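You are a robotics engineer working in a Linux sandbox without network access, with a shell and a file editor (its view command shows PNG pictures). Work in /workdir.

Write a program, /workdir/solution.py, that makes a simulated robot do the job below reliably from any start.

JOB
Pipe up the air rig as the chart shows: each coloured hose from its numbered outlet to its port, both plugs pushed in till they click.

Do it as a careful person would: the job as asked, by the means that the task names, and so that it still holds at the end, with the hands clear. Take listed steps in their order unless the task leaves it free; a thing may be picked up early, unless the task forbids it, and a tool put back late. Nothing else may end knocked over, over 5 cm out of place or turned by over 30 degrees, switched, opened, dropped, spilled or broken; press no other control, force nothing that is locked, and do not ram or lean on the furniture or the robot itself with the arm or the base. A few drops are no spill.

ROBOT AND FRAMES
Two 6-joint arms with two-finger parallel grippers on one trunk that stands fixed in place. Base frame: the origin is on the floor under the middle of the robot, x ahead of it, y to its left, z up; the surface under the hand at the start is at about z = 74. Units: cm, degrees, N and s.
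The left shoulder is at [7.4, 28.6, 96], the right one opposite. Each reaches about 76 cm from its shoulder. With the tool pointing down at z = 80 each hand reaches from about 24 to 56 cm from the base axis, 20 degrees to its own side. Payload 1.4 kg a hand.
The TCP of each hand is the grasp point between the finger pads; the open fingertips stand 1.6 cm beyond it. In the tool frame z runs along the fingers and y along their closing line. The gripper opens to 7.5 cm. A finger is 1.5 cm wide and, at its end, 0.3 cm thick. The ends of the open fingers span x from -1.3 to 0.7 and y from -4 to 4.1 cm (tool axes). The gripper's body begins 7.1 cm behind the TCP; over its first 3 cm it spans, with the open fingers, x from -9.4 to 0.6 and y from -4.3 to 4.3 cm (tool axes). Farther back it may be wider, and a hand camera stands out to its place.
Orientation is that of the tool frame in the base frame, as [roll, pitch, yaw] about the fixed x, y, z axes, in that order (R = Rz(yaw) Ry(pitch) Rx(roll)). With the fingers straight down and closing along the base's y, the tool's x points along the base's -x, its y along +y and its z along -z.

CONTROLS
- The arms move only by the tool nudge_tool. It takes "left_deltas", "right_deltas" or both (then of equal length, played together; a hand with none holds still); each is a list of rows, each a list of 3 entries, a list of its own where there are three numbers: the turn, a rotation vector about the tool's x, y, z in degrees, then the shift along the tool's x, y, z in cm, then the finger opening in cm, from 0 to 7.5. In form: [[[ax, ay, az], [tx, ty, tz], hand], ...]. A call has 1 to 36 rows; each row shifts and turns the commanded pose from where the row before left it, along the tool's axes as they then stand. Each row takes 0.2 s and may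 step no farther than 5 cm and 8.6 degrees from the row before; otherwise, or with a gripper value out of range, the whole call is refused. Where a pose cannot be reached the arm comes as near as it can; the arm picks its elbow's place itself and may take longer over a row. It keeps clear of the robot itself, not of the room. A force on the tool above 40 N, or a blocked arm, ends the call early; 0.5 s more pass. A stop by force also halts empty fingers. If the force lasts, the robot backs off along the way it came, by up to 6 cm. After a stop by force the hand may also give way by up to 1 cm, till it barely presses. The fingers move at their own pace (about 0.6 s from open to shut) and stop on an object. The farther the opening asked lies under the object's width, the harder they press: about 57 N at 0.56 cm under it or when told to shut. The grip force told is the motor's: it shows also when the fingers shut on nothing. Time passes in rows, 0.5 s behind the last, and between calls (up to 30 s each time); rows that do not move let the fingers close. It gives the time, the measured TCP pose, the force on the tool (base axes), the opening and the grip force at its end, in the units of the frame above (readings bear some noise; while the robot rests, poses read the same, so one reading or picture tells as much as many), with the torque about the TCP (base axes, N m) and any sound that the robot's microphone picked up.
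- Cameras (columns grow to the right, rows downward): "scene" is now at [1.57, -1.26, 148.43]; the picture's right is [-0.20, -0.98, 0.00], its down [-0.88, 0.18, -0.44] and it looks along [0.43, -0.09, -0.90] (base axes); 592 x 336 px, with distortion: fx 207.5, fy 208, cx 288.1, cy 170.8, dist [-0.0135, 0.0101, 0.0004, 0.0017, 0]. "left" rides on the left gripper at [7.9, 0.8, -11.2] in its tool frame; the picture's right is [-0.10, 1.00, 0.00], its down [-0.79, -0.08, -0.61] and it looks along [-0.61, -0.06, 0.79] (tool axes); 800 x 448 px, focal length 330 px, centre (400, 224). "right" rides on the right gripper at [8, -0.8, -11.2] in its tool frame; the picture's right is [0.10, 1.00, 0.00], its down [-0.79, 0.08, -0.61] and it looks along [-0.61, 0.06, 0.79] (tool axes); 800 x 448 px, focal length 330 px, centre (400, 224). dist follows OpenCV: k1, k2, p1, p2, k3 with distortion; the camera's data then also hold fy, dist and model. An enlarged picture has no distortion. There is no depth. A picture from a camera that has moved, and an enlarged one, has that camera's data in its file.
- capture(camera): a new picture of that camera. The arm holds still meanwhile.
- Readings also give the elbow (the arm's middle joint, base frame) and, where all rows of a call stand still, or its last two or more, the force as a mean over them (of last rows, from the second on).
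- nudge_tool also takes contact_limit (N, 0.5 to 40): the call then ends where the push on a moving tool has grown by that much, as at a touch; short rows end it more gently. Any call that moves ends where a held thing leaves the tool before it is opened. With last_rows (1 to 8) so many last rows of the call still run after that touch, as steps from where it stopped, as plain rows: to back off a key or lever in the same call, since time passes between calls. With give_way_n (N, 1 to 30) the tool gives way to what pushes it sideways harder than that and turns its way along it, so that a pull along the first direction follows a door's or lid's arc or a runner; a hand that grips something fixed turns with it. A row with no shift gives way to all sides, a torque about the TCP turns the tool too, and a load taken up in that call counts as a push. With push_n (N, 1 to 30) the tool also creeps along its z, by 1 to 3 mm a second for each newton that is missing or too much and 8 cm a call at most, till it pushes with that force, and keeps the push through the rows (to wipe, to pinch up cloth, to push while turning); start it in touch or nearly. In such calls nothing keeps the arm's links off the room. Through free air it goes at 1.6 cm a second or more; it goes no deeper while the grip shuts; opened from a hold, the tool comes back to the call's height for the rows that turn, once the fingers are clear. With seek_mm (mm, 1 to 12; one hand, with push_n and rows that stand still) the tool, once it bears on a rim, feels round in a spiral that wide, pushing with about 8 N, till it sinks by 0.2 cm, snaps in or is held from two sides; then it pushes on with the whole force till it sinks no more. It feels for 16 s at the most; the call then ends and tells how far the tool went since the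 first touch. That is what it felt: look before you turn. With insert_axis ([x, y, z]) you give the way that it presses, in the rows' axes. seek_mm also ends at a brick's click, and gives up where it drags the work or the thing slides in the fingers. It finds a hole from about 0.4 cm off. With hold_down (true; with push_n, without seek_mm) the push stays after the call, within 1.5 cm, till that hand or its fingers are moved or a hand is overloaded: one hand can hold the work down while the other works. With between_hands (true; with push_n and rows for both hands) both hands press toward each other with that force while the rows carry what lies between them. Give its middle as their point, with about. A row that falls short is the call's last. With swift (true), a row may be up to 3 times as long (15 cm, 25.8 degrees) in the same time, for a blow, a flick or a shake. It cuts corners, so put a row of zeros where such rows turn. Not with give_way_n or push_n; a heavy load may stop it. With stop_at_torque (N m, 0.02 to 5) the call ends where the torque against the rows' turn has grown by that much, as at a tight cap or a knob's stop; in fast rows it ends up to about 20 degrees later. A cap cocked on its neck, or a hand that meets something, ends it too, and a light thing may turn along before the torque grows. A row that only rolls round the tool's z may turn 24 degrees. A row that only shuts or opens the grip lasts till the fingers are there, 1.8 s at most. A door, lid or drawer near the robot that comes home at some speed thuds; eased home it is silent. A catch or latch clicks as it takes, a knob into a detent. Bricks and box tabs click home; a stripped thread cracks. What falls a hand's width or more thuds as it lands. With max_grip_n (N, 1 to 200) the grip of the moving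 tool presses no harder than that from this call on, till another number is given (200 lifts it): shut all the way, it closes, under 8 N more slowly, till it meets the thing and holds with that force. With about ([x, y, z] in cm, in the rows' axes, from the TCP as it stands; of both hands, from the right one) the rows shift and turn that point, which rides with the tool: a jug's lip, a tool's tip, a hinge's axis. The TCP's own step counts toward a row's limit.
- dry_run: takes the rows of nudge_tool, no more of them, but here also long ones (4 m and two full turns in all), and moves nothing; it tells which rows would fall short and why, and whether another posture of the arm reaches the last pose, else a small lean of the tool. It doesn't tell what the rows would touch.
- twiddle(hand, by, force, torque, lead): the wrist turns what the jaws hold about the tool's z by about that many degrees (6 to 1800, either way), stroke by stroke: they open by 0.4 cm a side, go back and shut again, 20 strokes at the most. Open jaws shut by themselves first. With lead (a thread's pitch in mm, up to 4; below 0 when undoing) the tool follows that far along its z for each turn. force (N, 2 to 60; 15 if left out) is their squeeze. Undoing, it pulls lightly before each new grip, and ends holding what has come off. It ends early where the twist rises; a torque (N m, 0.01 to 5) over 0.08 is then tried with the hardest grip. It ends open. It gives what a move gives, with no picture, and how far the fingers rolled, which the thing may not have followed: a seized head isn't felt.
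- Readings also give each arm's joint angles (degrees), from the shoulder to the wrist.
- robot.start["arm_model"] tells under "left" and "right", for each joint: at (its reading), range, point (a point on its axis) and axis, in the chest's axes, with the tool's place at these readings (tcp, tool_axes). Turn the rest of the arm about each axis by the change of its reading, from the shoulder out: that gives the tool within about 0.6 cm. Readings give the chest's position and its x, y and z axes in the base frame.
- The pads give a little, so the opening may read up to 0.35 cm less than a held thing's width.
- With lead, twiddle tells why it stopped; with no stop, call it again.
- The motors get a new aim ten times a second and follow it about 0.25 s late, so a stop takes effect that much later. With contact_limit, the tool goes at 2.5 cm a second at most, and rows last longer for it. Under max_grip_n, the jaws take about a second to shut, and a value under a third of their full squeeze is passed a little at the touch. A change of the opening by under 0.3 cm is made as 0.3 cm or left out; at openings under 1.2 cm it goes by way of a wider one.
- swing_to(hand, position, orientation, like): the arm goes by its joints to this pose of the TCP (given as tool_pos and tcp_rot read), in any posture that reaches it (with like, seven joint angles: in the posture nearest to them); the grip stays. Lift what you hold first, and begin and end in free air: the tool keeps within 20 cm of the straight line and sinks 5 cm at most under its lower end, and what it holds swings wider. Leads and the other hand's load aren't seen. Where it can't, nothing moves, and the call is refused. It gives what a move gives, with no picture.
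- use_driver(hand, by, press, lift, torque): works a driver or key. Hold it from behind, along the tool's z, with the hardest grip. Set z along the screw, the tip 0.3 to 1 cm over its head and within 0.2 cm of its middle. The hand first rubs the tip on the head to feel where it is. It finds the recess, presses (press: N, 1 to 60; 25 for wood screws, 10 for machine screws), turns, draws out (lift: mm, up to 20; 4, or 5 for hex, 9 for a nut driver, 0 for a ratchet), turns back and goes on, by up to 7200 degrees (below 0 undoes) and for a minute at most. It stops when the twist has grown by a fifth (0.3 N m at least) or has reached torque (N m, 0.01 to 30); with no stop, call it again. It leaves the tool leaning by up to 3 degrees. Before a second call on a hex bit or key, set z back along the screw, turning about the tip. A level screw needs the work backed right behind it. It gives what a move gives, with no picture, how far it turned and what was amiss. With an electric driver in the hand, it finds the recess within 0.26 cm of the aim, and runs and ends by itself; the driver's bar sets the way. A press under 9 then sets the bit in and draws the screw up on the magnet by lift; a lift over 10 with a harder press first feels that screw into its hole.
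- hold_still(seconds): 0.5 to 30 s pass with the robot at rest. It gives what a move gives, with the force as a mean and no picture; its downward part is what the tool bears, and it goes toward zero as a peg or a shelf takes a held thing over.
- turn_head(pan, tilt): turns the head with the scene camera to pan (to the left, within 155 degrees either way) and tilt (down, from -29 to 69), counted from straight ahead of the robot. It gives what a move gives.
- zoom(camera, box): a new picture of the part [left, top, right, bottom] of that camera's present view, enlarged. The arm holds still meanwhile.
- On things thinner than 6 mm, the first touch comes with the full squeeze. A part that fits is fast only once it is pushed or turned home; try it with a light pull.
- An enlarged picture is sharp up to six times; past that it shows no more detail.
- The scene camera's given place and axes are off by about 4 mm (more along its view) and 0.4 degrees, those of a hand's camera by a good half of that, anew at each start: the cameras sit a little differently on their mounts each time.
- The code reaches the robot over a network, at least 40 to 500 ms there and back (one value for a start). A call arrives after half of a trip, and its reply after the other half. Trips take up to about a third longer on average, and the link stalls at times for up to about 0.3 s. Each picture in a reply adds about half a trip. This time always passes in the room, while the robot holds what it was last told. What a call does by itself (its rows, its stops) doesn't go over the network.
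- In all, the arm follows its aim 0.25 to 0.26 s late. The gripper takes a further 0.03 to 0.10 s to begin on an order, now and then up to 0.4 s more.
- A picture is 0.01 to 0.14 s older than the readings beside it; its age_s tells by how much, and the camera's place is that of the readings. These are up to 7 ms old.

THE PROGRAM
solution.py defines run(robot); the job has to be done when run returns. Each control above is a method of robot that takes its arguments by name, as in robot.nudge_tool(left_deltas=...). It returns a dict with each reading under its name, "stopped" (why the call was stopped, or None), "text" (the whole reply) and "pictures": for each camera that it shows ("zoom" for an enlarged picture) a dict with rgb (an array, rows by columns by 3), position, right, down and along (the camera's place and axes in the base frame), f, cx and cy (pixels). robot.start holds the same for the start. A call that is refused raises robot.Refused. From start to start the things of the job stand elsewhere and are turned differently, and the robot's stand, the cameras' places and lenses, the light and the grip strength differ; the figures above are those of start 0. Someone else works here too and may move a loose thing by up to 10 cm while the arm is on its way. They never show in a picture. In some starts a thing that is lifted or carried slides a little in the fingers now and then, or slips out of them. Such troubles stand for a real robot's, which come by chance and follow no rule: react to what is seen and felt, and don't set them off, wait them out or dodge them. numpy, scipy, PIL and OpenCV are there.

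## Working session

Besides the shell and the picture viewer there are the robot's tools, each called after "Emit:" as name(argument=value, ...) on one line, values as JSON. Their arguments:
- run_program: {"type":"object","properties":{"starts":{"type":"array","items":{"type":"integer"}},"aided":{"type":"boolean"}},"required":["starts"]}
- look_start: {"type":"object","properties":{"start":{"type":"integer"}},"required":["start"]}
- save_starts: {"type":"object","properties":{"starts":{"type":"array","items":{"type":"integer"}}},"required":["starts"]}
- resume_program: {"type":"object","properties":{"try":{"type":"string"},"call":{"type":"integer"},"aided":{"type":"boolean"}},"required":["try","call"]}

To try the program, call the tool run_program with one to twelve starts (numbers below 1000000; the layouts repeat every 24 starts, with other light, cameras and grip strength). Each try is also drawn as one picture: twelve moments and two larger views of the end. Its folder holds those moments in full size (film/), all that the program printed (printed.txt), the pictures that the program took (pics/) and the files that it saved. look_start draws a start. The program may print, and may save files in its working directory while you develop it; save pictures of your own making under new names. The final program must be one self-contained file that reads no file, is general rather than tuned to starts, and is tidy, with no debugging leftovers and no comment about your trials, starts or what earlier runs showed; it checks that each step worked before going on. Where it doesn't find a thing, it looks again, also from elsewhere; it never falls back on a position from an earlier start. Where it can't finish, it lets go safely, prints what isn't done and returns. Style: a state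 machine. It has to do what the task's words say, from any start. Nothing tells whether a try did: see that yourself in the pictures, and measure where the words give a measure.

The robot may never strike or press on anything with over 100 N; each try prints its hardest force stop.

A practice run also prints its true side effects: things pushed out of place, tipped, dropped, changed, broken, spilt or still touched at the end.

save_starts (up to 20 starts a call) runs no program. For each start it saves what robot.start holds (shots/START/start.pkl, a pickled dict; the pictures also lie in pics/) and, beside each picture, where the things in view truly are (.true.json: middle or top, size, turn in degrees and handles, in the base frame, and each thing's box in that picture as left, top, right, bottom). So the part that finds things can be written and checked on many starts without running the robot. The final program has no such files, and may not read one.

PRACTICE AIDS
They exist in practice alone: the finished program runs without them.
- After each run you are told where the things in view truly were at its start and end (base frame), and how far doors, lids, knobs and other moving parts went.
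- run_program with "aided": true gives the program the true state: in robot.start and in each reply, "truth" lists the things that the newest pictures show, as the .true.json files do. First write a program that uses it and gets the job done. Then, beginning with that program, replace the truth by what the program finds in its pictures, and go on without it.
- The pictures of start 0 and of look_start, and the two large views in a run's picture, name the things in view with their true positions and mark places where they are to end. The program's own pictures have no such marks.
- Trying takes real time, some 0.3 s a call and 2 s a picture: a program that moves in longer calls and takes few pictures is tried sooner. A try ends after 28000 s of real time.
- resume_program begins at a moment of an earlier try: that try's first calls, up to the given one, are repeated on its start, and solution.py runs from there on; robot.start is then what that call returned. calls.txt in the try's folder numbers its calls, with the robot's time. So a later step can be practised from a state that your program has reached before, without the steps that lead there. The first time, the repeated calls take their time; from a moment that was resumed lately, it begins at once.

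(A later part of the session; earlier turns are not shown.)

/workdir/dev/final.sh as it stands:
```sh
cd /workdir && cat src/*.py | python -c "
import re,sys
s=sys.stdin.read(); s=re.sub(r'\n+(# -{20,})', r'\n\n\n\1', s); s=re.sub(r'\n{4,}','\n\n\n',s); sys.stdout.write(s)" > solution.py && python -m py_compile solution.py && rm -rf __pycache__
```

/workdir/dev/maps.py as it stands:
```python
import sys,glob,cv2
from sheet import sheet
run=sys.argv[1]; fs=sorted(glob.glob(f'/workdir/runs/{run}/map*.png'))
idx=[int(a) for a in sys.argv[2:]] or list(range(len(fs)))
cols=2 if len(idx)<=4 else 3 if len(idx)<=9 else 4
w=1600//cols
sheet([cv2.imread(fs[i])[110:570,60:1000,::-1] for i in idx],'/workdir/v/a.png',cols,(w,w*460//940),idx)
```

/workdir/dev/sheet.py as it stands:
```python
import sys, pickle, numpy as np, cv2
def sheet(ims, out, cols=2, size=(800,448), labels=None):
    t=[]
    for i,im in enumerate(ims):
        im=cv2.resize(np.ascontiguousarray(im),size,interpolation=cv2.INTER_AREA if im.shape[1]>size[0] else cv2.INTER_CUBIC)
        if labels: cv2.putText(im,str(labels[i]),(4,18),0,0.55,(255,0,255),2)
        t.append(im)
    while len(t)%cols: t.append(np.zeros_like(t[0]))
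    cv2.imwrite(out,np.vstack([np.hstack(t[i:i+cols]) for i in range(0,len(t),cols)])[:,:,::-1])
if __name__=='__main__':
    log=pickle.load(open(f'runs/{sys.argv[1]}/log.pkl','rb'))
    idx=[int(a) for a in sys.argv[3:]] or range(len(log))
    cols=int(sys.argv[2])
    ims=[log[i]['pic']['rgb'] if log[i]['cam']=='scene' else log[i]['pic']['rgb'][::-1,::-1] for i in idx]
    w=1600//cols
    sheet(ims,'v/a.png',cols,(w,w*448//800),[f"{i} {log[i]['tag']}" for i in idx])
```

Emit:
run_program(starts=[123,127,134,138])

```text
start 123: the program ran to its end; ended at 1382 s after 782 calls; force stops 0; side effects: none; picture: runs/038_start123/film.png
truly, at the start (base frame, cm): blue air hose middle [32.0, 6.2, 74.3]; blue hose plug middle [42.6, 11.5, 74.6], turned -81.0 degrees; blue hose plug middle [43.8, 4.3, 74.6], turned -81.0 degrees; red air hose middle [39.1, -4.1, 74.3]; red hose plug middle [51.0, -4.4, 74.6], turned -109.0 degrees; red hose plug middle [48.7, -11.2, 74.6], turned -109.0 degrees; yellow air hose middle [46.7, 40.6, 74.3]; yellow hose plug middle [60.1, 43.1, 74.6], turned -95.0 degrees; yellow hose plug middle [59.5, 35.9, 74.6], turned -95.0 degrees; black air hose middle [38.4, 30.5, 74.3]; black hose plug middle [50.4, 30.3, 74.6], turned -108.0 degrees; black hose plug middle [48.1, 23.4, 74.6], turned -108.0 degrees; green air hose middle [41.7, -25.8, 74.3]; green hose plug middle [51.2, -16.0, 74.6], turned -59.0 degrees; green hose plug middle [54.9, -22.2, 74.6], turned -60.0 degrees
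truly, at the end (base frame, cm): blue air hose middle [41.8, 21.8, 76.0]; blue hose plug middle [52.4, 18.2, 77.6], turned -90.0 degrees; blue hose plug middle [52.4, 23.8, 77.6], turned -90.0 degrees; red air hose middle [43.0, 21.5, 76.3]; red hose plug middle [52.4, 14.4, 77.6], turned -90.0 degrees; red hose plug middle [52.4, 28.8, 77.6], turned -90.0 degrees; yellow air hose middle [48.6, -3.2, 77.0]; yellow hose plug middle [52.4, 10.6, 77.6], turned -89.0 degrees; yellow hose plug middle [52.4, -9.8, 77.6], turned 49.0 degrees; black air hose middle [42.3, 1.1, 75.9]; black hose plug middle [52.4, -3.2, 77.6], turned -90.0 degrees; black hose plug middle [52.4, 6.8, 77.6], turned -89.0 degrees; green air hose middle [41.5, -6.1, 76.2]; green hose plug middle [52.4, -14.8, 77.6], turned -90.0 degrees; green hose plug middle [52.4, 3.0, 77.6], turned -90.0 degrees
calls 782 t 1381.8 cpu 54.5 l.++ll++++l+l+h..++ 10

start 127: the program ran to its end; ended at 1380 s after 738 calls; force stops 0; side effects: none; picture: runs/038_start127/film.png
truly, at the start (base frame, cm): blue air hose middle [32.7, 7.9, 74.3]; blue hose plug middle [42.9, 14.7, 74.6], turned -72.0 degrees; blue hose plug middle [44.2, 7.4, 74.6], turned -73.0 degrees; red air hose middle [34.1, -1.1, 74.3]; red hose plug middle [44.7, 1.3, 74.6], turned -99.0 degrees; red hose plug middle [46.2, -4.4, 74.6], turned -93.0 degrees; yellow air hose middle [38.0, 46.1, 74.3]; yellow hose plug middle [50.9, 50.6, 74.6], turned -86.0 degrees; yellow hose plug middle [51.3, 43.4, 74.6], turned -86.0 degrees; black air hose middle [35.9, 19.6, 74.3]; black hose plug middle [45.3, 27.0, 74.6], turned -69.0 degrees; black hose plug middle [47.9, 20.2, 74.6], turned -69.0 degrees; green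 air hose middle [53.8, -13.2, 74.4]; green hose plug middle [67.2, -10.6, 74.6], turned -128.0 degrees; green hose plug middle [62.8, -16.3, 74.6], turned -128.0 degrees
truly, at the end (base frame, cm): blue air hose middle [41.9, 27.1, 75.9]; blue hose plug middle [52.4, 23.2, 77.6], turned -90.0 degrees; blue hose plug middle [52.4, 28.8, 77.6], turned -90.0 degrees; red air hose middle [42.9, 26.7, 76.2]; red hose plug middle [52.4, 19.4, 77.6], turned -90.0 degrees; red hose plug middle [52.4, 33.8, 77.6], turned -90.0 degrees; yellow air hose middle [42.2, 5.3, 76.1]; yellow hose plug middle [52.4, -4.8, 77.6], turned -90.0 degrees; yellow hose plug middle [52.4, 15.6, 77.6], turned -90.0 degrees; black air hose middle [42.3, 6.8, 75.8]; black hose plug middle [52.4, 1.8, 77.6], turned -90.0 degrees; black hose plug middle [52.4, 11.8, 77.6], turned -90.0 degrees; green air hose middle [42.6, -1.6, 76.2]; green hose plug middle [52.4, -9.8, 77.6], turned -90.0 degrees; green hose plug middle [52.4, 8.0, 77.6], turned -90.0 degrees
calls 738 t 1379.7 cpu 54.6 llll++++++++h++ 10

start 134: the program ran to its end; ended at 1852 s after 871 calls; force stops 0; side effects: none; picture: runs/038_start134/film.png
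truly, at the start (base frame, cm): blue air hose middle [32.3, 4.2, 74.3]; blue hose plug middle [44.2, 4.7, 74.6], turned -105.0 degrees; blue hose plug middle [42.3, -2.2, 74.6], turned -105.0 degrees; red air hose middle [28.0, -9.7, 74.3]; red hose plug middle [39.8, -7.5, 74.6], turned -97.0 degrees; red hose plug middle [38.9, -14.7, 74.6], turned -97.0 degrees; yellow air hose middle [43.0, 42.9, 74.3]; yellow hose plug middle [56.6, 42.2, 74.6], turned -108.0 degrees; black air hose middle [33.7, 18.3, 74.3]; black hose plug middle [44.4, 23.6, 74.6], turned -81.0 degrees; black hose plug middle [45.5, 16.5, 74.6], turned -81.0 degrees; green air hose middle [45.0, -22.9, 74.3]; green hose plug middle [59.2, -23.8, 74.7], turned -124.0 degrees; green hose plug middle [55.0, -29.6, 74.6], turned -125.0 degrees
truly, at the end (base frame, cm): blue air hose middle [36.8, 16.7, 76.0]; blue hose plug middle [47.4, 13.2, 77.6], turned -90.0 degrees; blue hose plug middle [47.4, 18.8, 77.6], turned -90.0 degrees; red air hose middle [38.1, 16.6, 76.2]; red hose plug middle [47.4, 9.4, 77.6], turned -90.0 degrees; red hose plug middle [47.4, 23.8, 77.6], turned -90.0 degrees; yellow air hose middle [37.4, -4.9, 76.2]; yellow hose plug middle [47.4, -14.8, 77.6], turned -91.0 degrees; yellow hose plug middle [47.4, 5.6, 77.6], turned -89.0 degrees; black air hose middle [37.3, -3.3, 75.8]; black hose plug middle [47.4, -8.2, 77.6], turned -90.0 degrees; black hose plug middle [47.4, 1.8, 77.6], turned -89.0 degrees; green air hose middle [35.4, -13.2, 76.1]; green hose plug middle [47.4, -2.0, 77.6], turned -90.0 degrees; green hose plug middle [47.3, -19.8, 77.6], turned -90.0 degrees
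calls 871 t 1852.0 cpu 55.2 ll+.+++++l+l+h+hhhh+ 10

start 138: the program ran to its end; ended at 1411 s after 707 calls; force stops 0; side effects: none; picture: runs/038_start138/film.png
truly, at the start (base frame, cm): blue air hose middle [29.3, -2.8, 74.3]; blue hose plug middle [40.8, 0.4, 74.6], turned -92.0 degrees; blue hose plug middle [40.5, -6.8, 74.6], turned -92.0 degrees; red air hose middle [28.5, -17.8, 74.3]; red hose plug middle [39.4, -13.0, 74.6], turned -84.0 degrees; red hose plug middle [40.2, -20.2, 74.6], turned -84.0 degrees; yellow air hose middle [36.1, 31.3, 74.3]; yellow hose plug middle [49.7, 29.9, 74.6], turned -111.0 degrees; yellow hose plug middle [47.1, 23.2, 74.6], turned -111.0 degrees; black air hose middle [32.6, 12.1, 74.3]; black hose plug middle [44.6, 12.5, 74.6], turned -105.0 degrees; black hose plug middle [42.6, 5.5, 74.6], turned -105.0 degrees; green air hose middle [28.6, -35.8, 74.3]; green hose plug middle [39.8, -27.9, 74.6], turned -70.0 degrees; green hose plug middle [42.3, -34.7, 74.6], turned -70.0 degrees
truly, at the end (base frame, cm): blue air hose middle [36.8, 11.7, 76.0]; blue hose plug middle [47.4, 8.2, 77.6], turned -90.0 degrees; blue hose plug middle [47.4, 13.8, 77.6], turned -90.0 degrees; red air hose middle [38.1, 11.5, 76.2]; red hose plug middle [47.4, 4.4, 77.6], turned -90.0 degrees; red hose plug middle [47.4, 18.8, 77.6], turned -90.0 degrees; yellow air hose middle [35.1, -9.5, 75.8]; yellow hose plug middle [47.4, 0.6, 77.6], turned -90.0 degrees; yellow hose plug middle [47.4, -19.8, 77.6], turned -90.0 degrees; black air hose middle [37.3, -8.2, 76.0]; black hose plug middle [47.4, -13.2, 77.6], turned -90.0 degrees; black hose plug middle [47.4, -3.2, 77.6], turned -90.0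 degrees; green air hose middle [36.5, -16.1, 76.1]; green hose plug middle [47.4, -24.8, 77.6], turned -90.0 degrees; green hose plug middle [47.4, -7.0, 77.6], turned -90.0 degrees
calls 707 t 1410.7 cpu 56.2 llll+++.+++++++ 10
```

```bash
cd /workdir; grep -v "^    " runs/038_start134/dbg.txt | tail -32 | cut -c1-170; grep -c Trouble runs/038_start*/dbg.txt; cd dev; N=$(ls ../runs/038_start134/map*.png | wc -l); python maps.py 038_start134 $(seq $((N-9)) $((N-1)))
```

```text
#12 call 454 t 968 n=4 cpu 0.0 None
#13 call 471 t 999 n=3 cpu 0.1 left yellow [54.9  42.36] h-19 t30  -> (array([40., 44.]), -15)
  settled 0.09 [-0.02 -0.02  0.08]
#14 call 503 t 1067 n=4 cpu 0.0 left yellow [43.51 40.34] h6 t30  -> 3
  settled 0.13 [-0.13 -0.01 -0.02]
  held [-0.81  0.    1.6 ] pitch -0.0 score 0.50 hole [0.04 0.  ] tip [-1.46  0.1  -0.28]
The yellow plug is home in 3
#15 call 545 t 1159 n=3 cpu 0.1 left yellow [38.18 33.45] h57 t30  -> (array([28., 24.]), 75)
  settled 0.12 [-0.08 -0.02  0.08]
#16 call 576 t 1225 n=3 cpu 0.0 right yellow [28.05 24.11] h77 t30  -> SWING OVER
  settled 0.71 [-0.05  0.04  0.71]
  held [ 0.17 -0.02  0.89] pitch 0.1 score 0.48 hole [-0.06 -0.1 ] tip [-2.64  0.21  0.18]
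The yellow plug is home in SWING OVER
#17 call 622 t 1323 n=2 cpu 0.7 right green [ 40.2  -24.52] h-17 t15 HOSE -> (array([ 29.63, -18.75]), -43)
  settled 0.06 [0.02 0.   0.06]
#18 call 653 t 1387 n=2 cpu 0.1 right green [ 41.44 -27.14] h-46 t30  -> SWING HOME
  settled 0.12 [ 0.04 -0.02  0.11]
  held [-0.5   0.03  1.31] pitch -1.2 score 0.38 hole [-0.05 -0.16] tip [-1.89  0.07  0.05]
The green plug is home in SWING HOME
#19 call 696 t 1479 n=1 cpu 0.2 right green [ 36.46 -19.5 ] h-18 t15 HOSE -> (array([ 30.39, -21.13]), -30)
  settled 0.22 [0.17 0.04 0.13]
#20 call 728 t 1544 n=1 cpu 0.5 right green [ 36.5 -23.1] h21 t15 HOSE -> (array([ 31.48, -21.52]), -15)
  settled 0.38 [0.27 0.05 0.27]
#21 call 760 t 1611 n=1 cpu 0.2 right green [ 35.08 -17.78] h-41 t15 HOSE -> (array([ 29. , -12.5]), -41)
  settled 0.17 [-0.02  0.01  0.17]
#22 call 793 t 1678 n=1 cpu 0.2 right green [ 39.25 -14.69] h13 t15 HOSE -> (array([ 36.66, -17.86]), 123)
  settled 0.22 [0.15 0.07 0.14]
#23 call 827 t 1752 n=1 cpu 0.0 right green [ 37.08 -11.29] h55 t30  -> 5
  settled 0.21 [-0.03  0.04  0.2 ]
  held [-0.44  0.01  1.35] pitch -0.3 score 0.39 hole [0.09 0.02] tip [-1.93 -0.27 -0.11]
The green plug is home in 5
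All hoses are plugged in.
runs/038_start123/dbg.txt:0
runs/038_start127/dbg.txt:0
runs/038_start134/dbg.txt:0
runs/038_start138/dbg.txt:0
```

View /workdir/v/a.png

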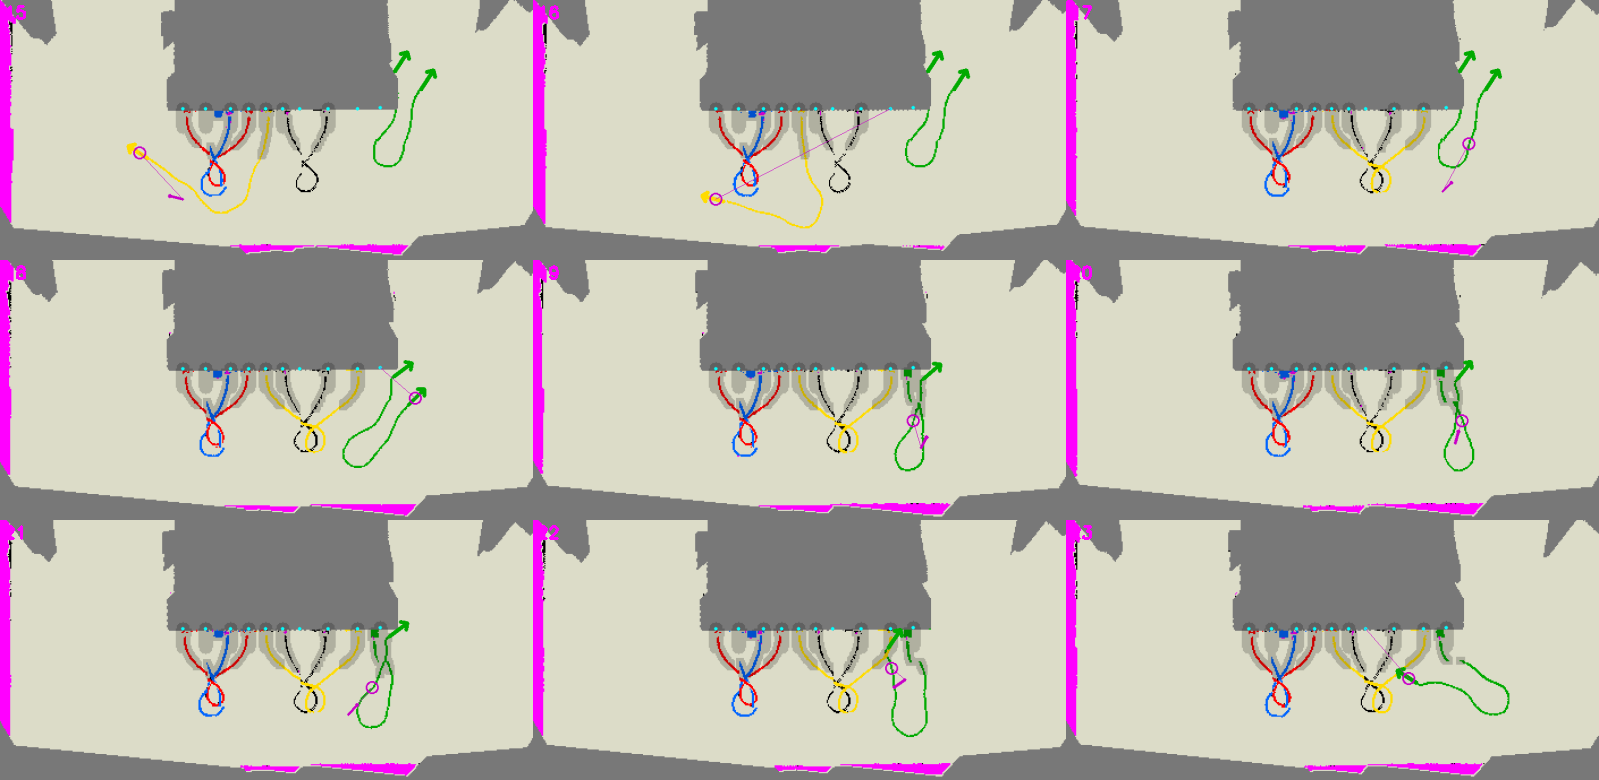

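```bash
cd /workdir; rm -f final_036.py.txt; sh dev/final.sh; md5sum solution.py; awk 'length>120' solution.py | wc -l; grep -n -i "open(\|pickle\|truth\|imwrite\|JOB\[\|debug\|trial" solution.py; tail -12 solution.py
```

```text
b4ec6de31153fa8827d5b387765799d1  solution.py
0
952:        trials = box((-0.6, -0.3, 0, 0.3, 0.6), (-0.6, -0.3, 0, 0.3, 0.6), range(0, 360, 10))
953:        spots = places[k] + trials * [1, 1, 0]
954:        likes = likeness(view, labels, colour, spots, trials[:, 2])
957:            guess = Plug(colour, spots[best], frame(trials[best, 2]))
        self.rounds = max(self.rounds, self.MOST_ROUNDS)
        for arm in self.arms.values():
            self.park(arm)
        return self.report

    def report(self):
        missing = [name for name in Rig.SOCKETS if name not in self.clicked or name not in self.filled]
        print("Not done: no plug is home in " + ", ".join(missing) if missing else "All hoses are plugged in.")


def run(robot):
    Job(robot).run()
```

Emit:
run_program(starts=[24000,24025,24050,24075,24100,24125,24150,24175,24200,24225,24250,24275])

```text
start 24000: the program ran to its end; ended at 1217 s after 713 calls; force stops 1, the hardest at 40 N; side effects: none; picture: runs/039_start24000/film.png
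truly, at the start (base frame, cm): blue air hose middle [27.2, -10.3, 74.3]; blue hose plug middle [37.5, -4.2, 74.6], turned -77.0 degrees; blue hose plug middle [39.2, -11.2, 74.6], turned -77.0 degrees; red air hose middle [30.0, -24.5, 74.3]; red hose plug middle [41.3, -20.8, 74.6], turned -90.0 degrees; red hose plug middle [41.4, -28.0, 74.6], turned -90.0 degrees; yellow air hose middle [29.3, 15.0, 74.3]; yellow hose plug middle [42.3, 19.2, 74.6], turned -87.0 degrees; yellow hose plug middle [42.6, 12.0, 74.6], turned -87.0 degrees; black air hose middle [33.9, 1.0, 74.3]; black hose plug middle [44.9, 2.7, 74.6], turned -89.0 degrees; black hose plug middle [45.0, -4.5, 74.6], turned -89.0 degrees; green air hose middle [42.5, -37.7, 74.3]; green hose plug middle [56.1, -39.2, 74.6], turned -112.0 degrees; green hose plug middle [53.5, -45.9, 74.6], turned -112.0 degrees
truly, at the end (base frame, cm): blue air hose middle [36.8, 6.7, 76.1]; blue hose plug middle [47.4, 3.2, 77.6], turned -90.0 degrees; blue hose plug middle [47.4, 8.8, 77.6], turned -90.0 degrees; red air hose middle [38.1, 6.5, 76.2]; red hose plug middle [47.4, -0.6, 77.6], turned -90.0 degrees; red hose plug middle [47.4, 13.8, 77.6], turned -90.0 degrees; yellow air hose middle [37.1, -14.7, 76.2]; yellow hose plug middle [47.4, -24.8, 77.6], turned -91.0 degrees; yellow hose plug middle [47.4, -4.4, 77.6], turned -90.0 degrees; black air hose middle [37.5, -13.0, 75.8]; black hose plug middle [47.4, -18.2, 77.6], turned -90.0 degrees; black hose plug middle [47.4, -8.2, 77.6], turned -90.0 degrees; green air hose middle [36.6, -20.9, 76.2]; green hose plug middle [47.4, -29.8, 77.6], turned -90.0 degrees; green hose plug middle [47.4, -12.0, 77.6], turned -90.0 degrees
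The blue plug is home in 1
The blue plug is home in LID DOWN
The red plug is home in 2
The red plug is home in LID UP
The black plug is home in 4
The black plug is home in CLAMP SHUT
The yellow plug is home in 3
The yellow plug is home in SWING OVER
Trouble: the fingers shut on 1.8 cm
The green plug is home in SWING HOME
The green plug is home in 5
All hoses are plugged in.

start 24025: the program ran to its end; ended at 1297 s after 749 calls; force stops 2, the hardest at 40 N; side effects: none; picture: runs/039_start24025/film.png
truly, at the start (base frame, cm): blue air hose middle [31.2, 6.1, 74.5]; blue hose plug middle [42.7, 3.8, 74.6], turned -117.0 degrees; blue hose plug middle [40.2, -1.4, 74.6], turned -114.0 degrees; red air hose middle [31.2, -6.4, 74.3]; red hose plug middle [43.1, -6.1, 74.6], turned -106.0 degrees; red hose plug middle [41.2, -13.0, 74.6], turned -106.0 degrees; yellow air hose middle [41.5, 27.5, 74.3]; yellow hose plug middle [50.8, 37.2, 74.6], turned -56.0 degrees; black air hose middle [28.2, 15.2, 74.3]; black hose plug middle [39.0, 20.4, 74.6], turned -81.0 degrees; black hose plug middle [40.0, 13.8, 74.6], turned -78.0 degrees; green air hose middle [27.8, -31.0, 74.3]; green hose plug middle [41.3, -29.1, 74.6], turned -98.0 degrees; green hose plug middle [40.4, -36.3, 74.6], turned -98.0 degrees
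truly, at the end (base frame, cm): blue air hose middle [36.9, 17.0, 76.0]; blue hose plug middle [47.4, 13.2, 77.6], turned -90.0 degrees; blue hose plug middle [47.4, 18.8, 77.6], turned -90.0 degrees; red air hose middle [37.9, 16.6, 76.2]; red hose plug middle [47.4, 9.4, 77.6], turned -90.0 degrees; red hose plug middle [47.4, 23.8, 77.6], turned -90.0 degrees; yellow air hose middle [37.2, -5.0, 76.2]; yellow hose plug middle [47.4, -14.8, 77.6], turned -91.0 degrees; yellow hose plug middle [47.4, 5.6, 77.6], turned -90.0 degrees; black air hose middle [37.3, -3.3, 75.9]; black hose plug middle [47.4, -8.2, 77.6], turned -90.0 degrees; black hose plug middle [47.4, 1.8, 77.6], turned -90.0 degrees; green air hose middle [36.5, -11.0, 76.2]; green hose plug middle [47.4, -19.8, 77.6], turned -90.0 degrees; green hose plug middle [47.4, -2.0, 77.6], turned -90.0 degrees
Trouble: the fingers shut on 2.2 cm
The blue plug is home in 1
The blue plug is home in LID DOWN
The red plug is home in 2
The red plug is home in LID UP
The black plug is home in 4
The black plug is home in CLAMP SHUT
The yellow plug is home in 3
The yellow plug is home in SWING OVER
The green plug is home in SWING HOME
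The green plug is home in 5
All hoses are plugged in.

start 24050: the program ran to its end; ended at 1179 s after 675 calls; force stops 0; side effects: none; picture: runs/039_start24050/film.png
truly, at the start (base frame, cm): blue air hose middle [32.2, 3.4, 74.3]; blue hose plug middle [44.0, 4.8, 74.6], turned -100.0 degrees; blue hose plug middle [42.7, -2.2, 74.6], turned -100.0 degrees; red air hose middle [31.3, -8.4, 74.3]; red hose plug middle [43.2, -7.9, 74.6], turned -106.0 degrees; red hose plug middle [41.3, -14.9, 74.6], turned -106.0 degrees; yellow air hose middle [52.7, 40.7, 74.3]; yellow hose plug middle [66.3, 39.5, 74.6], turned -110.0 degrees; yellow hose plug middle [63.8, 32.8, 74.6], turned -110.0 degrees; black air hose middle [33.4, 21.1, 74.3]; black hose plug middle [45.0, 24.2, 74.6], turned -92.0 degrees; black hose plug middle [44.7, 17.0, 74.6], turned -92.0 degrees; green air hose middle [31.3, -30.9, 74.3]; green hose plug middle [44.2, -26.5, 74.6], turned -86.0 degrees; green hose plug middle [44.7, -33.7, 74.6], turned -86.0 degrees
truly, at the end (base frame, cm): blue air hose middle [36.9, 16.9, 75.9]; blue hose plug middle [47.4, 13.2, 77.6], turned -90.0 degrees; blue hose plug middle [47.4, 18.8, 77.6], turned -90.0 degrees; red air hose middle [37.9, 16.6, 76.2]; red hose plug middle [47.4, 9.4, 77.6], turned -90.0 degrees; red hose plug middle [47.4, 23.8, 77.6], turned -90.0 degrees; yellow air hose middle [40.6, -7.8, 77.1]; yellow hose plug middle [47.4, 5.6, 77.6], turned -90.0 degrees; yellow hose plug middle [47.4, -14.8, 77.7], turned 96.0 degrees; black air hose middle [37.3, -3.4, 76.0]; black hose plug middle [47.4, -8.2, 77.6], turned -90.0 degrees; black hose plug middle [47.4, 1.8, 77.6], turned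 -90.0 degrees; green air hose middle [36.5, -11.0, 76.2]; green hose plug middle [47.4, -19.8, 77.6], turned -90.0 degrees; green hose plug middle [47.4, -2.0, 77.6], turned -90.0 degrees
The blue plug is home in 1
The blue plug is home in LID DOWN
The red plug is home in 2
The red plug is home in LID UP
The black plug is home in 4
The black plug is home in CLAMP SHUT
Trouble: the plug is not where it was
The yellow plug is home in 3
The yellow plug is home in SWING OVER
The green plug is home in SWING HOME
The green plug is home in 5
All hoses are plugged in.

start 24075: the program ran to its end; ended at 1405 s after 760 calls; force stops 0; side effects: none; picture: runs/039_start24075/film.png
truly, at the start (base frame, cm): blue air hose middle [32.0, 6.2, 74.3]; blue hose plug middle [42.6, 11.5, 74.6], turned -81.0 degrees; blue hose plug middle [43.8, 4.3, 74.6], turned -81.0 degrees; red air hose middle [39.1, -4.1, 74.3]; red hose plug middle [51.0, -4.4, 74.6], turned -109.0 degrees; red hose plug middle [48.7, -11.2, 74.6], turned -109.0 degrees; yellow air hose middle [46.7, 40.6, 74.3]; yellow hose plug middle [60.1, 43.1, 74.6], turned -95.0 degrees; yellow hose plug middle [59.5, 35.9, 74.6], turned -95.0 degrees; black air hose middle [38.4, 30.5, 74.3]; black hose plug middle [50.4, 30.3, 74.6], turned -108.0 degrees; black hose plug middle [48.1, 23.4, 74.6], turned -108.0 degrees; green air hose middle [41.7, -25.8, 74.3]; green hose plug middle [51.2, -16.0, 74.6], turned -59.0 degrees; green hose plug middle [54.9, -22.2, 74.6], turned -60.0 degrees
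truly, at the end (base frame, cm): blue air hose middle [41.8, 21.6, 76.0]; blue hose plug middle [52.4, 18.2, 77.6], turned -90.0 degrees; blue hose plug middle [52.4, 23.8, 77.6], turned -90.0 degrees; red air hose middle [43.1, 21.4, 76.2]; red hose plug middle [52.4, 14.4, 77.6], turned -90.0 degrees; red hose plug middle [52.4, 28.8, 77.6], turned -89.0 degrees; yellow air hose middle [43.0, -0.3, 77.3]; yellow hose plug middle [52.4, 10.6, 77.6], turned -90.0 degrees; yellow hose plug middle [52.4, -9.8, 77.6], turned 154.0 degrees; black air hose middle [42.4, 0.7, 75.9]; black hose plug middle [52.4, -3.2, 77.6], turned -90.0 degrees; black hose plug middle [52.4, 6.8, 77.6], turned -90.0 degrees; green air hose middle [41.2, -5.7, 76.9]; green hose plug middle [52.4, -14.8, 77.6], turned -90.0 degrees; green hose plug middle [52.4, 3.0, 77.6], turned -90.0 degrees
The blue plug is home in 1
The blue plug is home in LID DOWN
The red plug is home in 2
The red plug is home in LID UP
The black plug is home in 4
The black plug is home in CLAMP SHUT
The yellow plug is home in 3
The yellow plug is home in SWING OVER
The green plug is home in SWING HOME
The green plug is home in 5
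The black plug is home in CLAMP SHUT
All hoses are plugged in.

start 24100: the program ran to its end; ended at 1351 s after 710 calls; force stops 0; side effects: none; picture: runs/039_start24100/film.png
truly, at the start (base frame, cm): blue air hose middle [28.0, 3.2, 74.3]; blue hose plug middle [40.1, 6.0, 74.6], turned -90.0 degrees; blue hose plug middle [38.5, 1.0, 74.6], turned -80.0 degrees; red air hose middle [32.8, -7.9, 74.3]; red hose plug middle [44.6, -10.8, 74.6], turned -115.0 degrees; red hose plug middle [40.5, -16.7, 74.6], turned -123.0 degrees; yellow air hose middle [48.9, 43.5, 74.3]; yellow hose plug middle [61.3, 37.9, 74.6], turned -130.0 degrees; yellow hose plug middle [56.7, 32.3, 74.6], turned -130.0 degrees; black air hose middle [32.8, 27.0, 74.3]; black hose plug middle [44.2, 23.5, 74.6], turned -125.0 degrees; black hose plug middle [40.1, 17.6, 74.6], turned -125.0 degrees; green air hose middle [34.2, -18.0, 74.3]; green hose plug middle [47.0, -22.7, 74.6], turned -125.0 degrees; green hose plug middle [42.9, -28.6, 74.6], turned -125.0 degrees
truly, at the end (base frame, cm): blue air hose middle [36.9, 17.0, 76.0]; blue hose plug middle [47.4, 13.2, 77.6], turned -91.0 degrees; blue hose plug middle [47.4, 18.8, 77.6], turned -90.0 degrees; red air hose middle [38.0, 16.6, 76.3]; red hose plug middle [47.4, 9.4, 77.6], turned -90.0 degrees; red hose plug middle [47.4, 23.8, 77.6], turned -90.0 degrees; yellow air hose middle [42.5, -8.7, 76.8]; yellow hose plug middle [47.4, 5.6, 77.6], turned -89.0 degrees; yellow hose plug middle [47.4, -14.8, 77.6], turned -70.0 degrees; black air hose middle [37.3, -3.2, 75.9]; black hose plug middle [47.4, -8.2, 77.6], turned -90.0 degrees; black hose plug middle [47.4, 1.8, 77.6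], turned -90.0 degrees; green air hose middle [38.1, -7.7, 77.0]; green hose plug middle [47.4, -2.0, 77.6], turned -90.0 degrees; green hose plug middle [47.4, -19.8, 77.6], turned -90.0 degrees
The blue plug is home in 1
The blue plug is home in LID DOWN
The red plug is home in 2
The red plug is home in LID UP
The black plug is home in 4
The black plug is home in CLAMP SHUT
The yellow plug is home in 3
The yellow plug is home in SWING OVER
The green plug is home in SWING HOME
The green plug is home in 5
All hoses are plugged in.

start 24125: the program ran to its end; ended at 1359 s after 625 calls; force stops 0; side effects: none; picture: runs/039_start24125/film.png
truly, at the start (base frame, cm): blue air hose middle [26.1, -0.4, 74.3]; blue hose plug middle [35.4, 6.9, 74.6], turned -70.0 degrees; blue hose plug middle [38.0, 0.4, 74.6], turned -68.0 degrees; red air hose middle [31.5, -24.1, 74.3]; red hose plug middle [39.9, -15.6, 74.6], turned -62.0 degrees; red hose plug middle [43.3, -22.0, 74.6], turned -62.0 degrees; yellow air hose middle [35.4, 32.3, 74.3]; yellow hose plug middle [49.0, 32.0, 74.6], turned -106.0 degrees; yellow hose plug middle [47.0, 25.1, 74.6], turned -106.0 degrees; black air hose middle [33.6, 14.1, 74.3]; black hose plug middle [45.5, 12.7, 74.6], turned -114.0 degrees; black hose plug middle [42.6, 6.2, 74.6], turned -115.0 degrees; green air hose middle [55.7, -28.0, 74.3]; green hose plug middle [68.6, -22.6, 74.6], turned -118.0 degrees; green hose plug middle [65.2, -29.0, 74.6], turned -118.0 degrees
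truly, at the end (base frame, cm): blue air hose middle [36.2, 11.0, 75.8]; blue hose plug middle [47.4, 13.8, 77.6], turned -90.0 degrees; blue hose plug middle [47.4, 8.2, 77.6], turned -90.0 degrees; red air hose middle [37.9, 11.9, 76.5]; red hose plug middle [47.4, 4.4, 77.6], turned -90.0 degrees; red hose plug middle [47.4, 18.8, 77.6], turned -90.0 degrees; yellow air hose middle [37.2, -9.7, 76.1]; yellow hose plug middle [47.4, -19.8, 77.6], turned -90.0 degrees; yellow hose plug middle [47.4, 0.6, 77.6], turned -90.0 degrees; black air hose middle [37.3, -8.0, 75.8]; black hose plug middle [47.4, -13.2, 77.6], turned -91.0 degrees; black hose plug middle [47.4, -3.2, 77.6], turned -90.0 degrees; green air hose middle [37.0, -15.5, 76.1]; green hose plug middle [47.4, -24.8, 77.6], turned -90.0 degrees; green hose plug middle [47.4, -7.0, 77.6], turned -90.0 degrees
The black plug is home in 4
The black plug is home in CLAMP SHUT
The blue plug is home in LID DOWN
The blue plug is home in 1
The red plug is home in 2
The red plug is home in LID UP
The yellow plug is home in 3
The yellow plug is home in SWING OVER
The green plug is home in SWING HOME
The green plug is home in 5
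All hoses are plugged in.

start 24150: the program ran to its end; ended at 1505 s after 809 calls; force stops 1, the hardest at 40 N; side effects: none; picture: runs/039_start24150/film.png
truly, at the start (base frame, cm): blue air hose middle [34.6, 15.5, 74.3]; blue hose plug middle [46.3, 18.5, 74.6], turned -93.0 degrees; blue hose plug middle [45.6, 11.2, 74.6], turned -91.0 degrees; red air hose middle [35.7, -11.5, 74.3]; red hose plug middle [42.9, -2.0, 74.6], turned -55.0 degrees; red hose plug middle [47.1, -7.9, 74.6], turned -55.0 degrees; yellow air hose middle [48.2, 46.2, 74.3]; yellow hose plug middle [61.0, 41.3, 74.6], turned -126.0 degrees; yellow hose plug middle [56.7, 35.5, 74.6], turned -126.0 degrees; black air hose middle [33.1, 17.5, 74.4]; black hose plug middle [43.6, 21.8, 74.6], turned -84.0 degrees; black hose plug middle [45.1, 16.9, 74.6], turned -79.0 degrees; green air hose middle [44.8, -24.3, 74.3]; green hose plug middle [58.3, -25.9, 74.6], turned -112.0 degrees; green hose plug middle [55.7, -32.6, 74.6], turned -112.0 degrees
truly, at the end (base frame, cm): blue air hose middle [41.2, 21.6, 75.8]; blue hose plug middle [52.4, 23.8, 77.6], turned -90.0 degrees; blue hose plug middle [52.4, 18.2, 77.6], turned -90.0 degrees; red air hose middle [42.9, 21.9, 76.4]; red hose plug middle [52.4, 14.4, 77.6], turned -90.0 degrees; red hose plug middle [52.4, 28.8, 77.5], turned -89.0 degrees; yellow air hose middle [44.0, -1.6, 77.0]; yellow hose plug middle [52.4, 10.6, 77.6], turned -90.0 degrees; yellow hose plug middle [52.4, -9.8, 77.7], turned 165.0 degrees; black air hose middle [44.6, -1.7, 75.6]; black hose plug middle [52.4, 6.8, 77.6], turned -90.0 degrees; black hose plug middle [52.4, -3.2, 77.6], turned -91.0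 degrees; green air hose middle [41.5, -5.9, 76.4]; green hose plug middle [52.4, -14.8, 77.6], turned -90.0 degrees; green hose plug middle [52.4, 3.0, 77.6], turned -90.0 degrees
The black plug is home in 4
The black plug is home in CLAMP SHUT
The blue plug is home in LID DOWN
The blue plug is home in 1
The red plug is home in 2
The red plug is home in LID UP
The yellow plug is home in 3
The yellow plug is home in SWING OVER
The green plug is home in SWING HOME
The green plug is home in 5
All hoses are plugged in.

start 24175: the program ran to its end; ended at 1214 s after 694 calls; force stops 0; side effects: none; picture: runs/039_start24175/film.png
truly, at the start (base frame, cm): blue air hose middle [32.7, 7.9, 74.3]; blue hose plug middle [42.9, 14.7, 74.6], turned -72.0 degrees; blue hose plug middle [44.2, 7.4, 74.6], turned -73.0 degrees; red air hose middle [34.1, -1.1, 74.3]; red hose plug middle [44.7, 1.3, 74.6], turned -99.0 degrees; red hose plug middle [46.2, -4.4, 74.6], turned -93.0 degrees; yellow air hose middle [38.0, 46.1, 74.3]; yellow hose plug middle [50.9, 50.6, 74.6], turned -86.0 degrees; yellow hose plug middle [51.3, 43.4, 74.6], turned -86.0 degrees; black air hose middle [35.9, 19.6, 74.3]; black hose plug middle [45.3, 27.0, 74.6], turned -69.0 degrees; black hose plug middle [47.9, 20.2, 74.6], turned -69.0 degrees; green air hose middle [53.8, -13.2, 74.4]; green hose plug middle [67.2, -10.6, 74.6], turned -128.0 degrees; green hose plug middle [62.8, -16.3, 74.6], turned -128.0 degrees
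truly, at the end (base frame, cm): blue air hose middle [41.9, 27.0, 75.9]; blue hose plug middle [52.4, 23.2, 77.6], turned -90.0 degrees; blue hose plug middle [52.4, 28.8, 77.6], turned -90.0 degrees; red air hose middle [42.9, 26.6, 76.2]; red hose plug middle [52.4, 19.4, 77.6], turned -90.0 degrees; red hose plug middle [52.4, 33.8, 77.6], turned -90.0 degrees; yellow air hose middle [42.2, 5.2, 76.1]; yellow hose plug middle [52.4, -4.8, 77.6], turned -90.0 degrees; yellow hose plug middle [52.4, 15.6, 77.6], turned -90.0 degrees; black air hose middle [42.3, 6.7, 75.8]; black hose plug middle [52.4, 1.8, 77.6], turned -90.0 degrees; black hose plug middle [52.4, 11.8, 77.6], turned -90.0 degrees; green air hose middle [42.5, -1.6, 76.2]; green hose plug middle [52.4, -9.8, 77.6], turned -90.0 degrees; green hose plug middle [52.3, 8.0, 77.6], turned -89.0 degrees
The blue plug is home in 1
The blue plug is home in LID DOWN
The red plug is home in 2
The red plug is home in LID UP
The black plug is home in 4
The black plug is home in CLAMP SHUT
The yellow plug is home in 3
The yellow plug is home in SWING OVER
The green plug is home in SWING HOME
Trouble: a pose is out of reach
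Not done: no plug is home in 5

start 24200: the program ran to its end; ended at 1201 s after 696 calls; force stops 0; side effects: none; picture: runs/039_start24200/film.png
truly, at the start (base frame, cm): blue air hose middle [38.9, 3.7, 74.3]; blue hose plug middle [50.6, 6.4, 74.6], turned -94.0 degrees; blue hose plug middle [50.0, -0.8, 74.6], turned -94.0 degrees; red air hose middle [25.9, -4.3, 74.3]; red hose plug middle [35.9, 3.3, 74.7], turned -67.0 degrees; red hose plug middle [37.6, -5.2, 74.6], turned -75.0 degrees; yellow air hose middle [54.4, 32.3, 74.3]; yellow hose plug middle [64.5, 41.4, 74.6], turned -64.0 degrees; yellow hose plug middle [67.7, 34.9, 74.6], turned -64.0 degrees; black air hose middle [39.7, 13.8, 74.3]; black hose plug middle [47.1, 23.1, 74.6], turned -56.0 degrees; black hose plug middle [51.2, 17.2, 74.6], turned -56.0 degrees; green air hose middle [33.4, -27.8, 74.3]; green hose plug middle [47.0, -26.6, 74.6], turned -100.0 degrees; green hose plug middle [45.8, -33.7, 74.6], turned -100.0 degrees
truly, at the end (base frame, cm): blue air hose middle [42.0, 15.3, 75.8]; blue hose plug middle [52.4, 13.2, 77.6], turned -90.0 degrees; blue hose plug middle [52.4, 18.8, 77.6], turned -90.0 degrees; red air hose middle [41.5, 16.0, 75.9]; red hose plug middle [52.4, 23.8, 77.6], turned -90.0 degrees; red hose plug middle [52.4, 9.4, 77.6], turned -90.0 degrees; yellow air hose middle [42.3, -4.9, 76.2]; yellow hose plug middle [52.4, -14.8, 77.6], turned -90.0 degrees; yellow hose plug middle [52.4, 5.6, 77.6], turned -90.0 degrees; black air hose middle [42.4, -3.3, 75.8]; black hose plug middle [52.4, -8.2, 77.6], turned -90.0 degrees; black hose plug middle [52.4, 1.8, 77.6], turned -90.0 degrees; green air hose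 middle [41.5, -11.0, 76.2]; green hose plug middle [52.4, -19.8, 77.6], turned -90.0 degrees; green hose plug middle [52.4, -2.0, 77.6], turned -90.0 degrees
The blue plug is home in 1
The blue plug is home in LID DOWN
The red plug is home in 2
The red plug is home in LID UP
The black plug is home in 4
The black plug is home in CLAMP SHUT
The yellow plug is home in 3
The yellow plug is home in SWING OVER
The green plug is home in SWING HOME
The green plug is home in 5
All hoses are plugged in.

start 24225: the program ran to its end; ended at 1166 s after 646 calls; force stops 1, the hardest at 40 N; side effects: none; picture: runs/039_start24225/film.png
truly, at the start (base frame, cm): blue air hose middle [37.8, 1.1, 74.3]; blue hose plug middle [49.6, -0.4, 74.6], turned -115.0 degrees; blue hose plug middle [46.6, -6.9, 74.6], turned -115.0 degrees; red air hose middle [37.9, -21.2, 74.3]; red hose plug middle [47.3, -14.0, 74.6], turned -68.0 degrees; red hose plug middle [49.5, -19.7, 74.6], turned -65.0 degrees; yellow air hose middle [48.9, 23.0, 74.3]; yellow hose plug middle [58.9, 31.2, 74.6], turned -56.0 degrees; yellow hose plug middle [62.9, 25.2, 74.6], turned -56.0 degrees; black air hose middle [34.3, 16.9, 74.3]; black hose plug middle [46.2, 16.4, 74.6], turned -110.0 degrees; black hose plug middle [43.7, 9.6, 74.6], turned -110.0 degrees; green air hose middle [33.4, -32.7, 74.4]; green hose plug middle [46.0, -29.9, 74.6], turned 107.0 degrees; green hose plug middle [45.3, -36.8, 74.8], turned 62.0 degrees
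truly, at the end (base frame, cm): blue air hose middle [41.8, 11.3, 76.0]; blue hose plug middle [52.4, 8.2, 77.6], turned -90.0 degrees; blue hose plug middle [52.4, 13.8, 77.6], turned -90.0 degrees; red air hose middle [43.1, 11.2, 76.2]; red hose plug middle [52.4, 4.4, 77.6], turned -90.0 degrees; red hose plug middle [52.4, 18.8, 77.6], turned -89.0 degrees; yellow air hose middle [45.4, -14.6, 77.3]; yellow hose plug middle [52.4, -19.8, 77.6], turned 90.0 degrees; yellow hose plug middle [52.3, 0.5, 77.6], turned 92.0 degrees; black air hose middle [45.3, -13.2, 77.0]; black hose plug middle [52.4, -13.2, 77.6], turned -90.0 degrees; black hose plug middle [52.4, -3.2, 77.6], turned -89.0 degrees; green air hose middle [43.5, -13.1, 77.5]; green hose plug middle [52.4, -24.8, 77.6], turned 90.0 degrees; green hose plug middle [52.4, -7.0, 77.6], turned 90.0 degrees
The blue plug is home in 1
The blue plug is home in LID DOWN
The red plug is home in 2
The red plug is home in LID UP
The black plug is home in 4
The black plug is home in CLAMP SHUT
The yellow plug is home in 3
The yellow plug is home in SWING OVER
The green plug is home in SWING HOME
The green plug is home in 5
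All hoses are plugged in.

start 24250: the program ran to its end; ended at 1436 s after 792 calls; force stops 1, the hardest at 40 N; side effects: none; picture: runs/039_start24250/film.png
truly, at the start (base frame, cm): blue air hose middle [37.8, 5.6, 74.3]; blue hose plug middle [50.4, 5.6, 74.6], turned -125.0 degrees; blue hose plug middle [46.3, -0.3, 74.6], turned -125.0 degrees; red air hose middle [36.8, -5.4, 74.3]; red hose plug middle [48.6, -7.3, 74.6], turned -117.0 degrees; red hose plug middle [45.3, -13.7, 74.6], turned -117.0 degrees; yellow air hose middle [36.8, 21.2, 74.3]; yellow hose plug middle [48.7, 27.9, 74.6], turned -76.0 degrees; yellow hose plug middle [50.4, 20.9, 74.6], turned -76.0 degrees; black air hose middle [30.1, 12.1, 74.4]; black hose plug middle [40.8, 16.3, 74.7], turned -84.0 degrees; black hose plug middle [42.1, 10.1, 74.6], turned -85.0 degrees; green air hose middle [43.2, -35.9, 74.3]; green hose plug middle [52.3, -25.7, 74.6], turned -57.0 degrees; green hose plug middle [56.3, -31.7, 74.6], turned -57.0 degrees
truly, at the end (base frame, cm): blue air hose middle [41.8, 16.8, 76.0]; blue hose plug middle [52.4, 13.2, 77.6], turned -90.0 degrees; blue hose plug middle [52.4, 18.8, 77.6], turned -90.0 degrees; red air hose middle [43.1, 16.4, 76.2]; red hose plug middle [52.4, 9.4, 77.6], turned -90.0 degrees; red hose plug middle [52.4, 23.8, 77.6], turned -89.0 degrees; yellow air hose middle [42.3, -4.9, 76.2]; yellow hose plug middle [52.4, -14.8, 77.6], turned -90.0 degrees; yellow hose plug middle [52.4, 5.6, 77.6], turned -90.0 degrees; black air hose middle [42.4, -3.3, 75.8]; black hose plug middle [52.4, -8.2, 77.6], turned -90.0 degrees; black hose plug middle [52.4, 1.8, 77.6], turned -90.0 degrees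; green air hose middle [41.5, -11.0, 76.2]; green hose plug middle [52.4, -19.8, 77.6], turned -90.0 degrees; green hose plug middle [52.4, -2.0, 77.6], turned -90.0 degrees
The blue plug is home in 1
The blue plug is home in LID DOWN
The red plug is home in 2
The red plug is home in LID UP
The black plug is home in 4
The black plug is home in CLAMP SHUT
The yellow plug is home in 3
The yellow plug is home in SWING OVER
The green plug is home in SWING HOME
The green plug is home in 5
All hoses are plugged in.

start 24275: the program ran to its end; ended at 1150 s after 639 calls; force stops 0; side effects: none; picture: runs/039_start24275/film.png
truly, at the start (base frame, cm): blue air hose middle [30.9, 6.9, 74.3]; blue hose plug middle [42.8, 6.0, 74.6], turned -112.0 degrees; blue hose plug middle [40.2, -0.7, 74.6], turned -112.0 degrees; red air hose middle [29.0, -17.8, 74.3]; red hose plug middle [37.5, -9.4, 74.6], turned -63.0 degrees; red hose plug middle [40.8, -15.8, 74.6], turned -63.0 degrees; yellow air hose middle [37.4, 29.4, 74.3]; yellow hose plug middle [46.4, 39.7, 74.6], turned -57.0 degrees; yellow hose plug middle [50.3, 33.6, 74.6], turned -56.0 degrees; black air hose middle [32.9, 19.9, 74.5]; black hose plug middle [44.3, 23.0, 74.7], turned -91.0 degrees; black hose plug middle [44.3, 16.2, 74.6], turned -92.0 degrees; green air hose middle [53.4, -25.4, 74.4]; green hose plug middle [64.6, -16.7, 74.6], turned -81.0 degrees; green hose plug middle [65.7, -23.8, 74.6], turned -81.0 degrees; air chart middle [71.6, 11.0, 87.3], turned -87.0 degrees
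truly, at the end (base frame, cm): blue air hose middle [36.7, 16.1, 76.0]; blue hose plug middle [47.4, 13.2, 77.6], turned -90.0 degrees; blue hose plug middle [47.4, 18.8, 77.6], turned -90.0 degrees; red air hose middle [38.1, 16.1, 76.3]; red hose plug middle [47.4, 9.4, 77.6], turned -90.0 degrees; red hose plug middle [47.4, 23.8, 77.6], turned -89.0 degrees; yellow air hose middle [38.8, -5.6, 76.5]; yellow hose plug middle [47.4, 5.6, 77.6], turned -90.0 degrees; yellow hose plug middle [47.4, -14.8, 77.6], turned -90.0 degrees; black air hose middle [37.5, -4.7, 75.8]; black hose plug middle [47.4, -8.2, 77.6], turned -90.0 degrees; black hose plug middle [47.4, 1.8, 77.6], turned -90.0 degrees; green air hose middle [36.3, -10.9, 76.5]; green hose plug middle [47.4, -19.8, 77.6], turned -91.0 degrees; green hose plug middle [47.4, -2.0, 77.6], turned -90.0 degrees
The blue plug is home in 1
The blue plug is home in LID DOWN
The red plug is home in 2
The red plug is home in LID UP
The black plug is home in 4
The black plug is home in CLAMP SHUT
The yellow plug is home in 3
The yellow plug is home in SWING OVER
The green plug is home in SWING HOME
The green plug is home in 5
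All hoses are plugged in.
```

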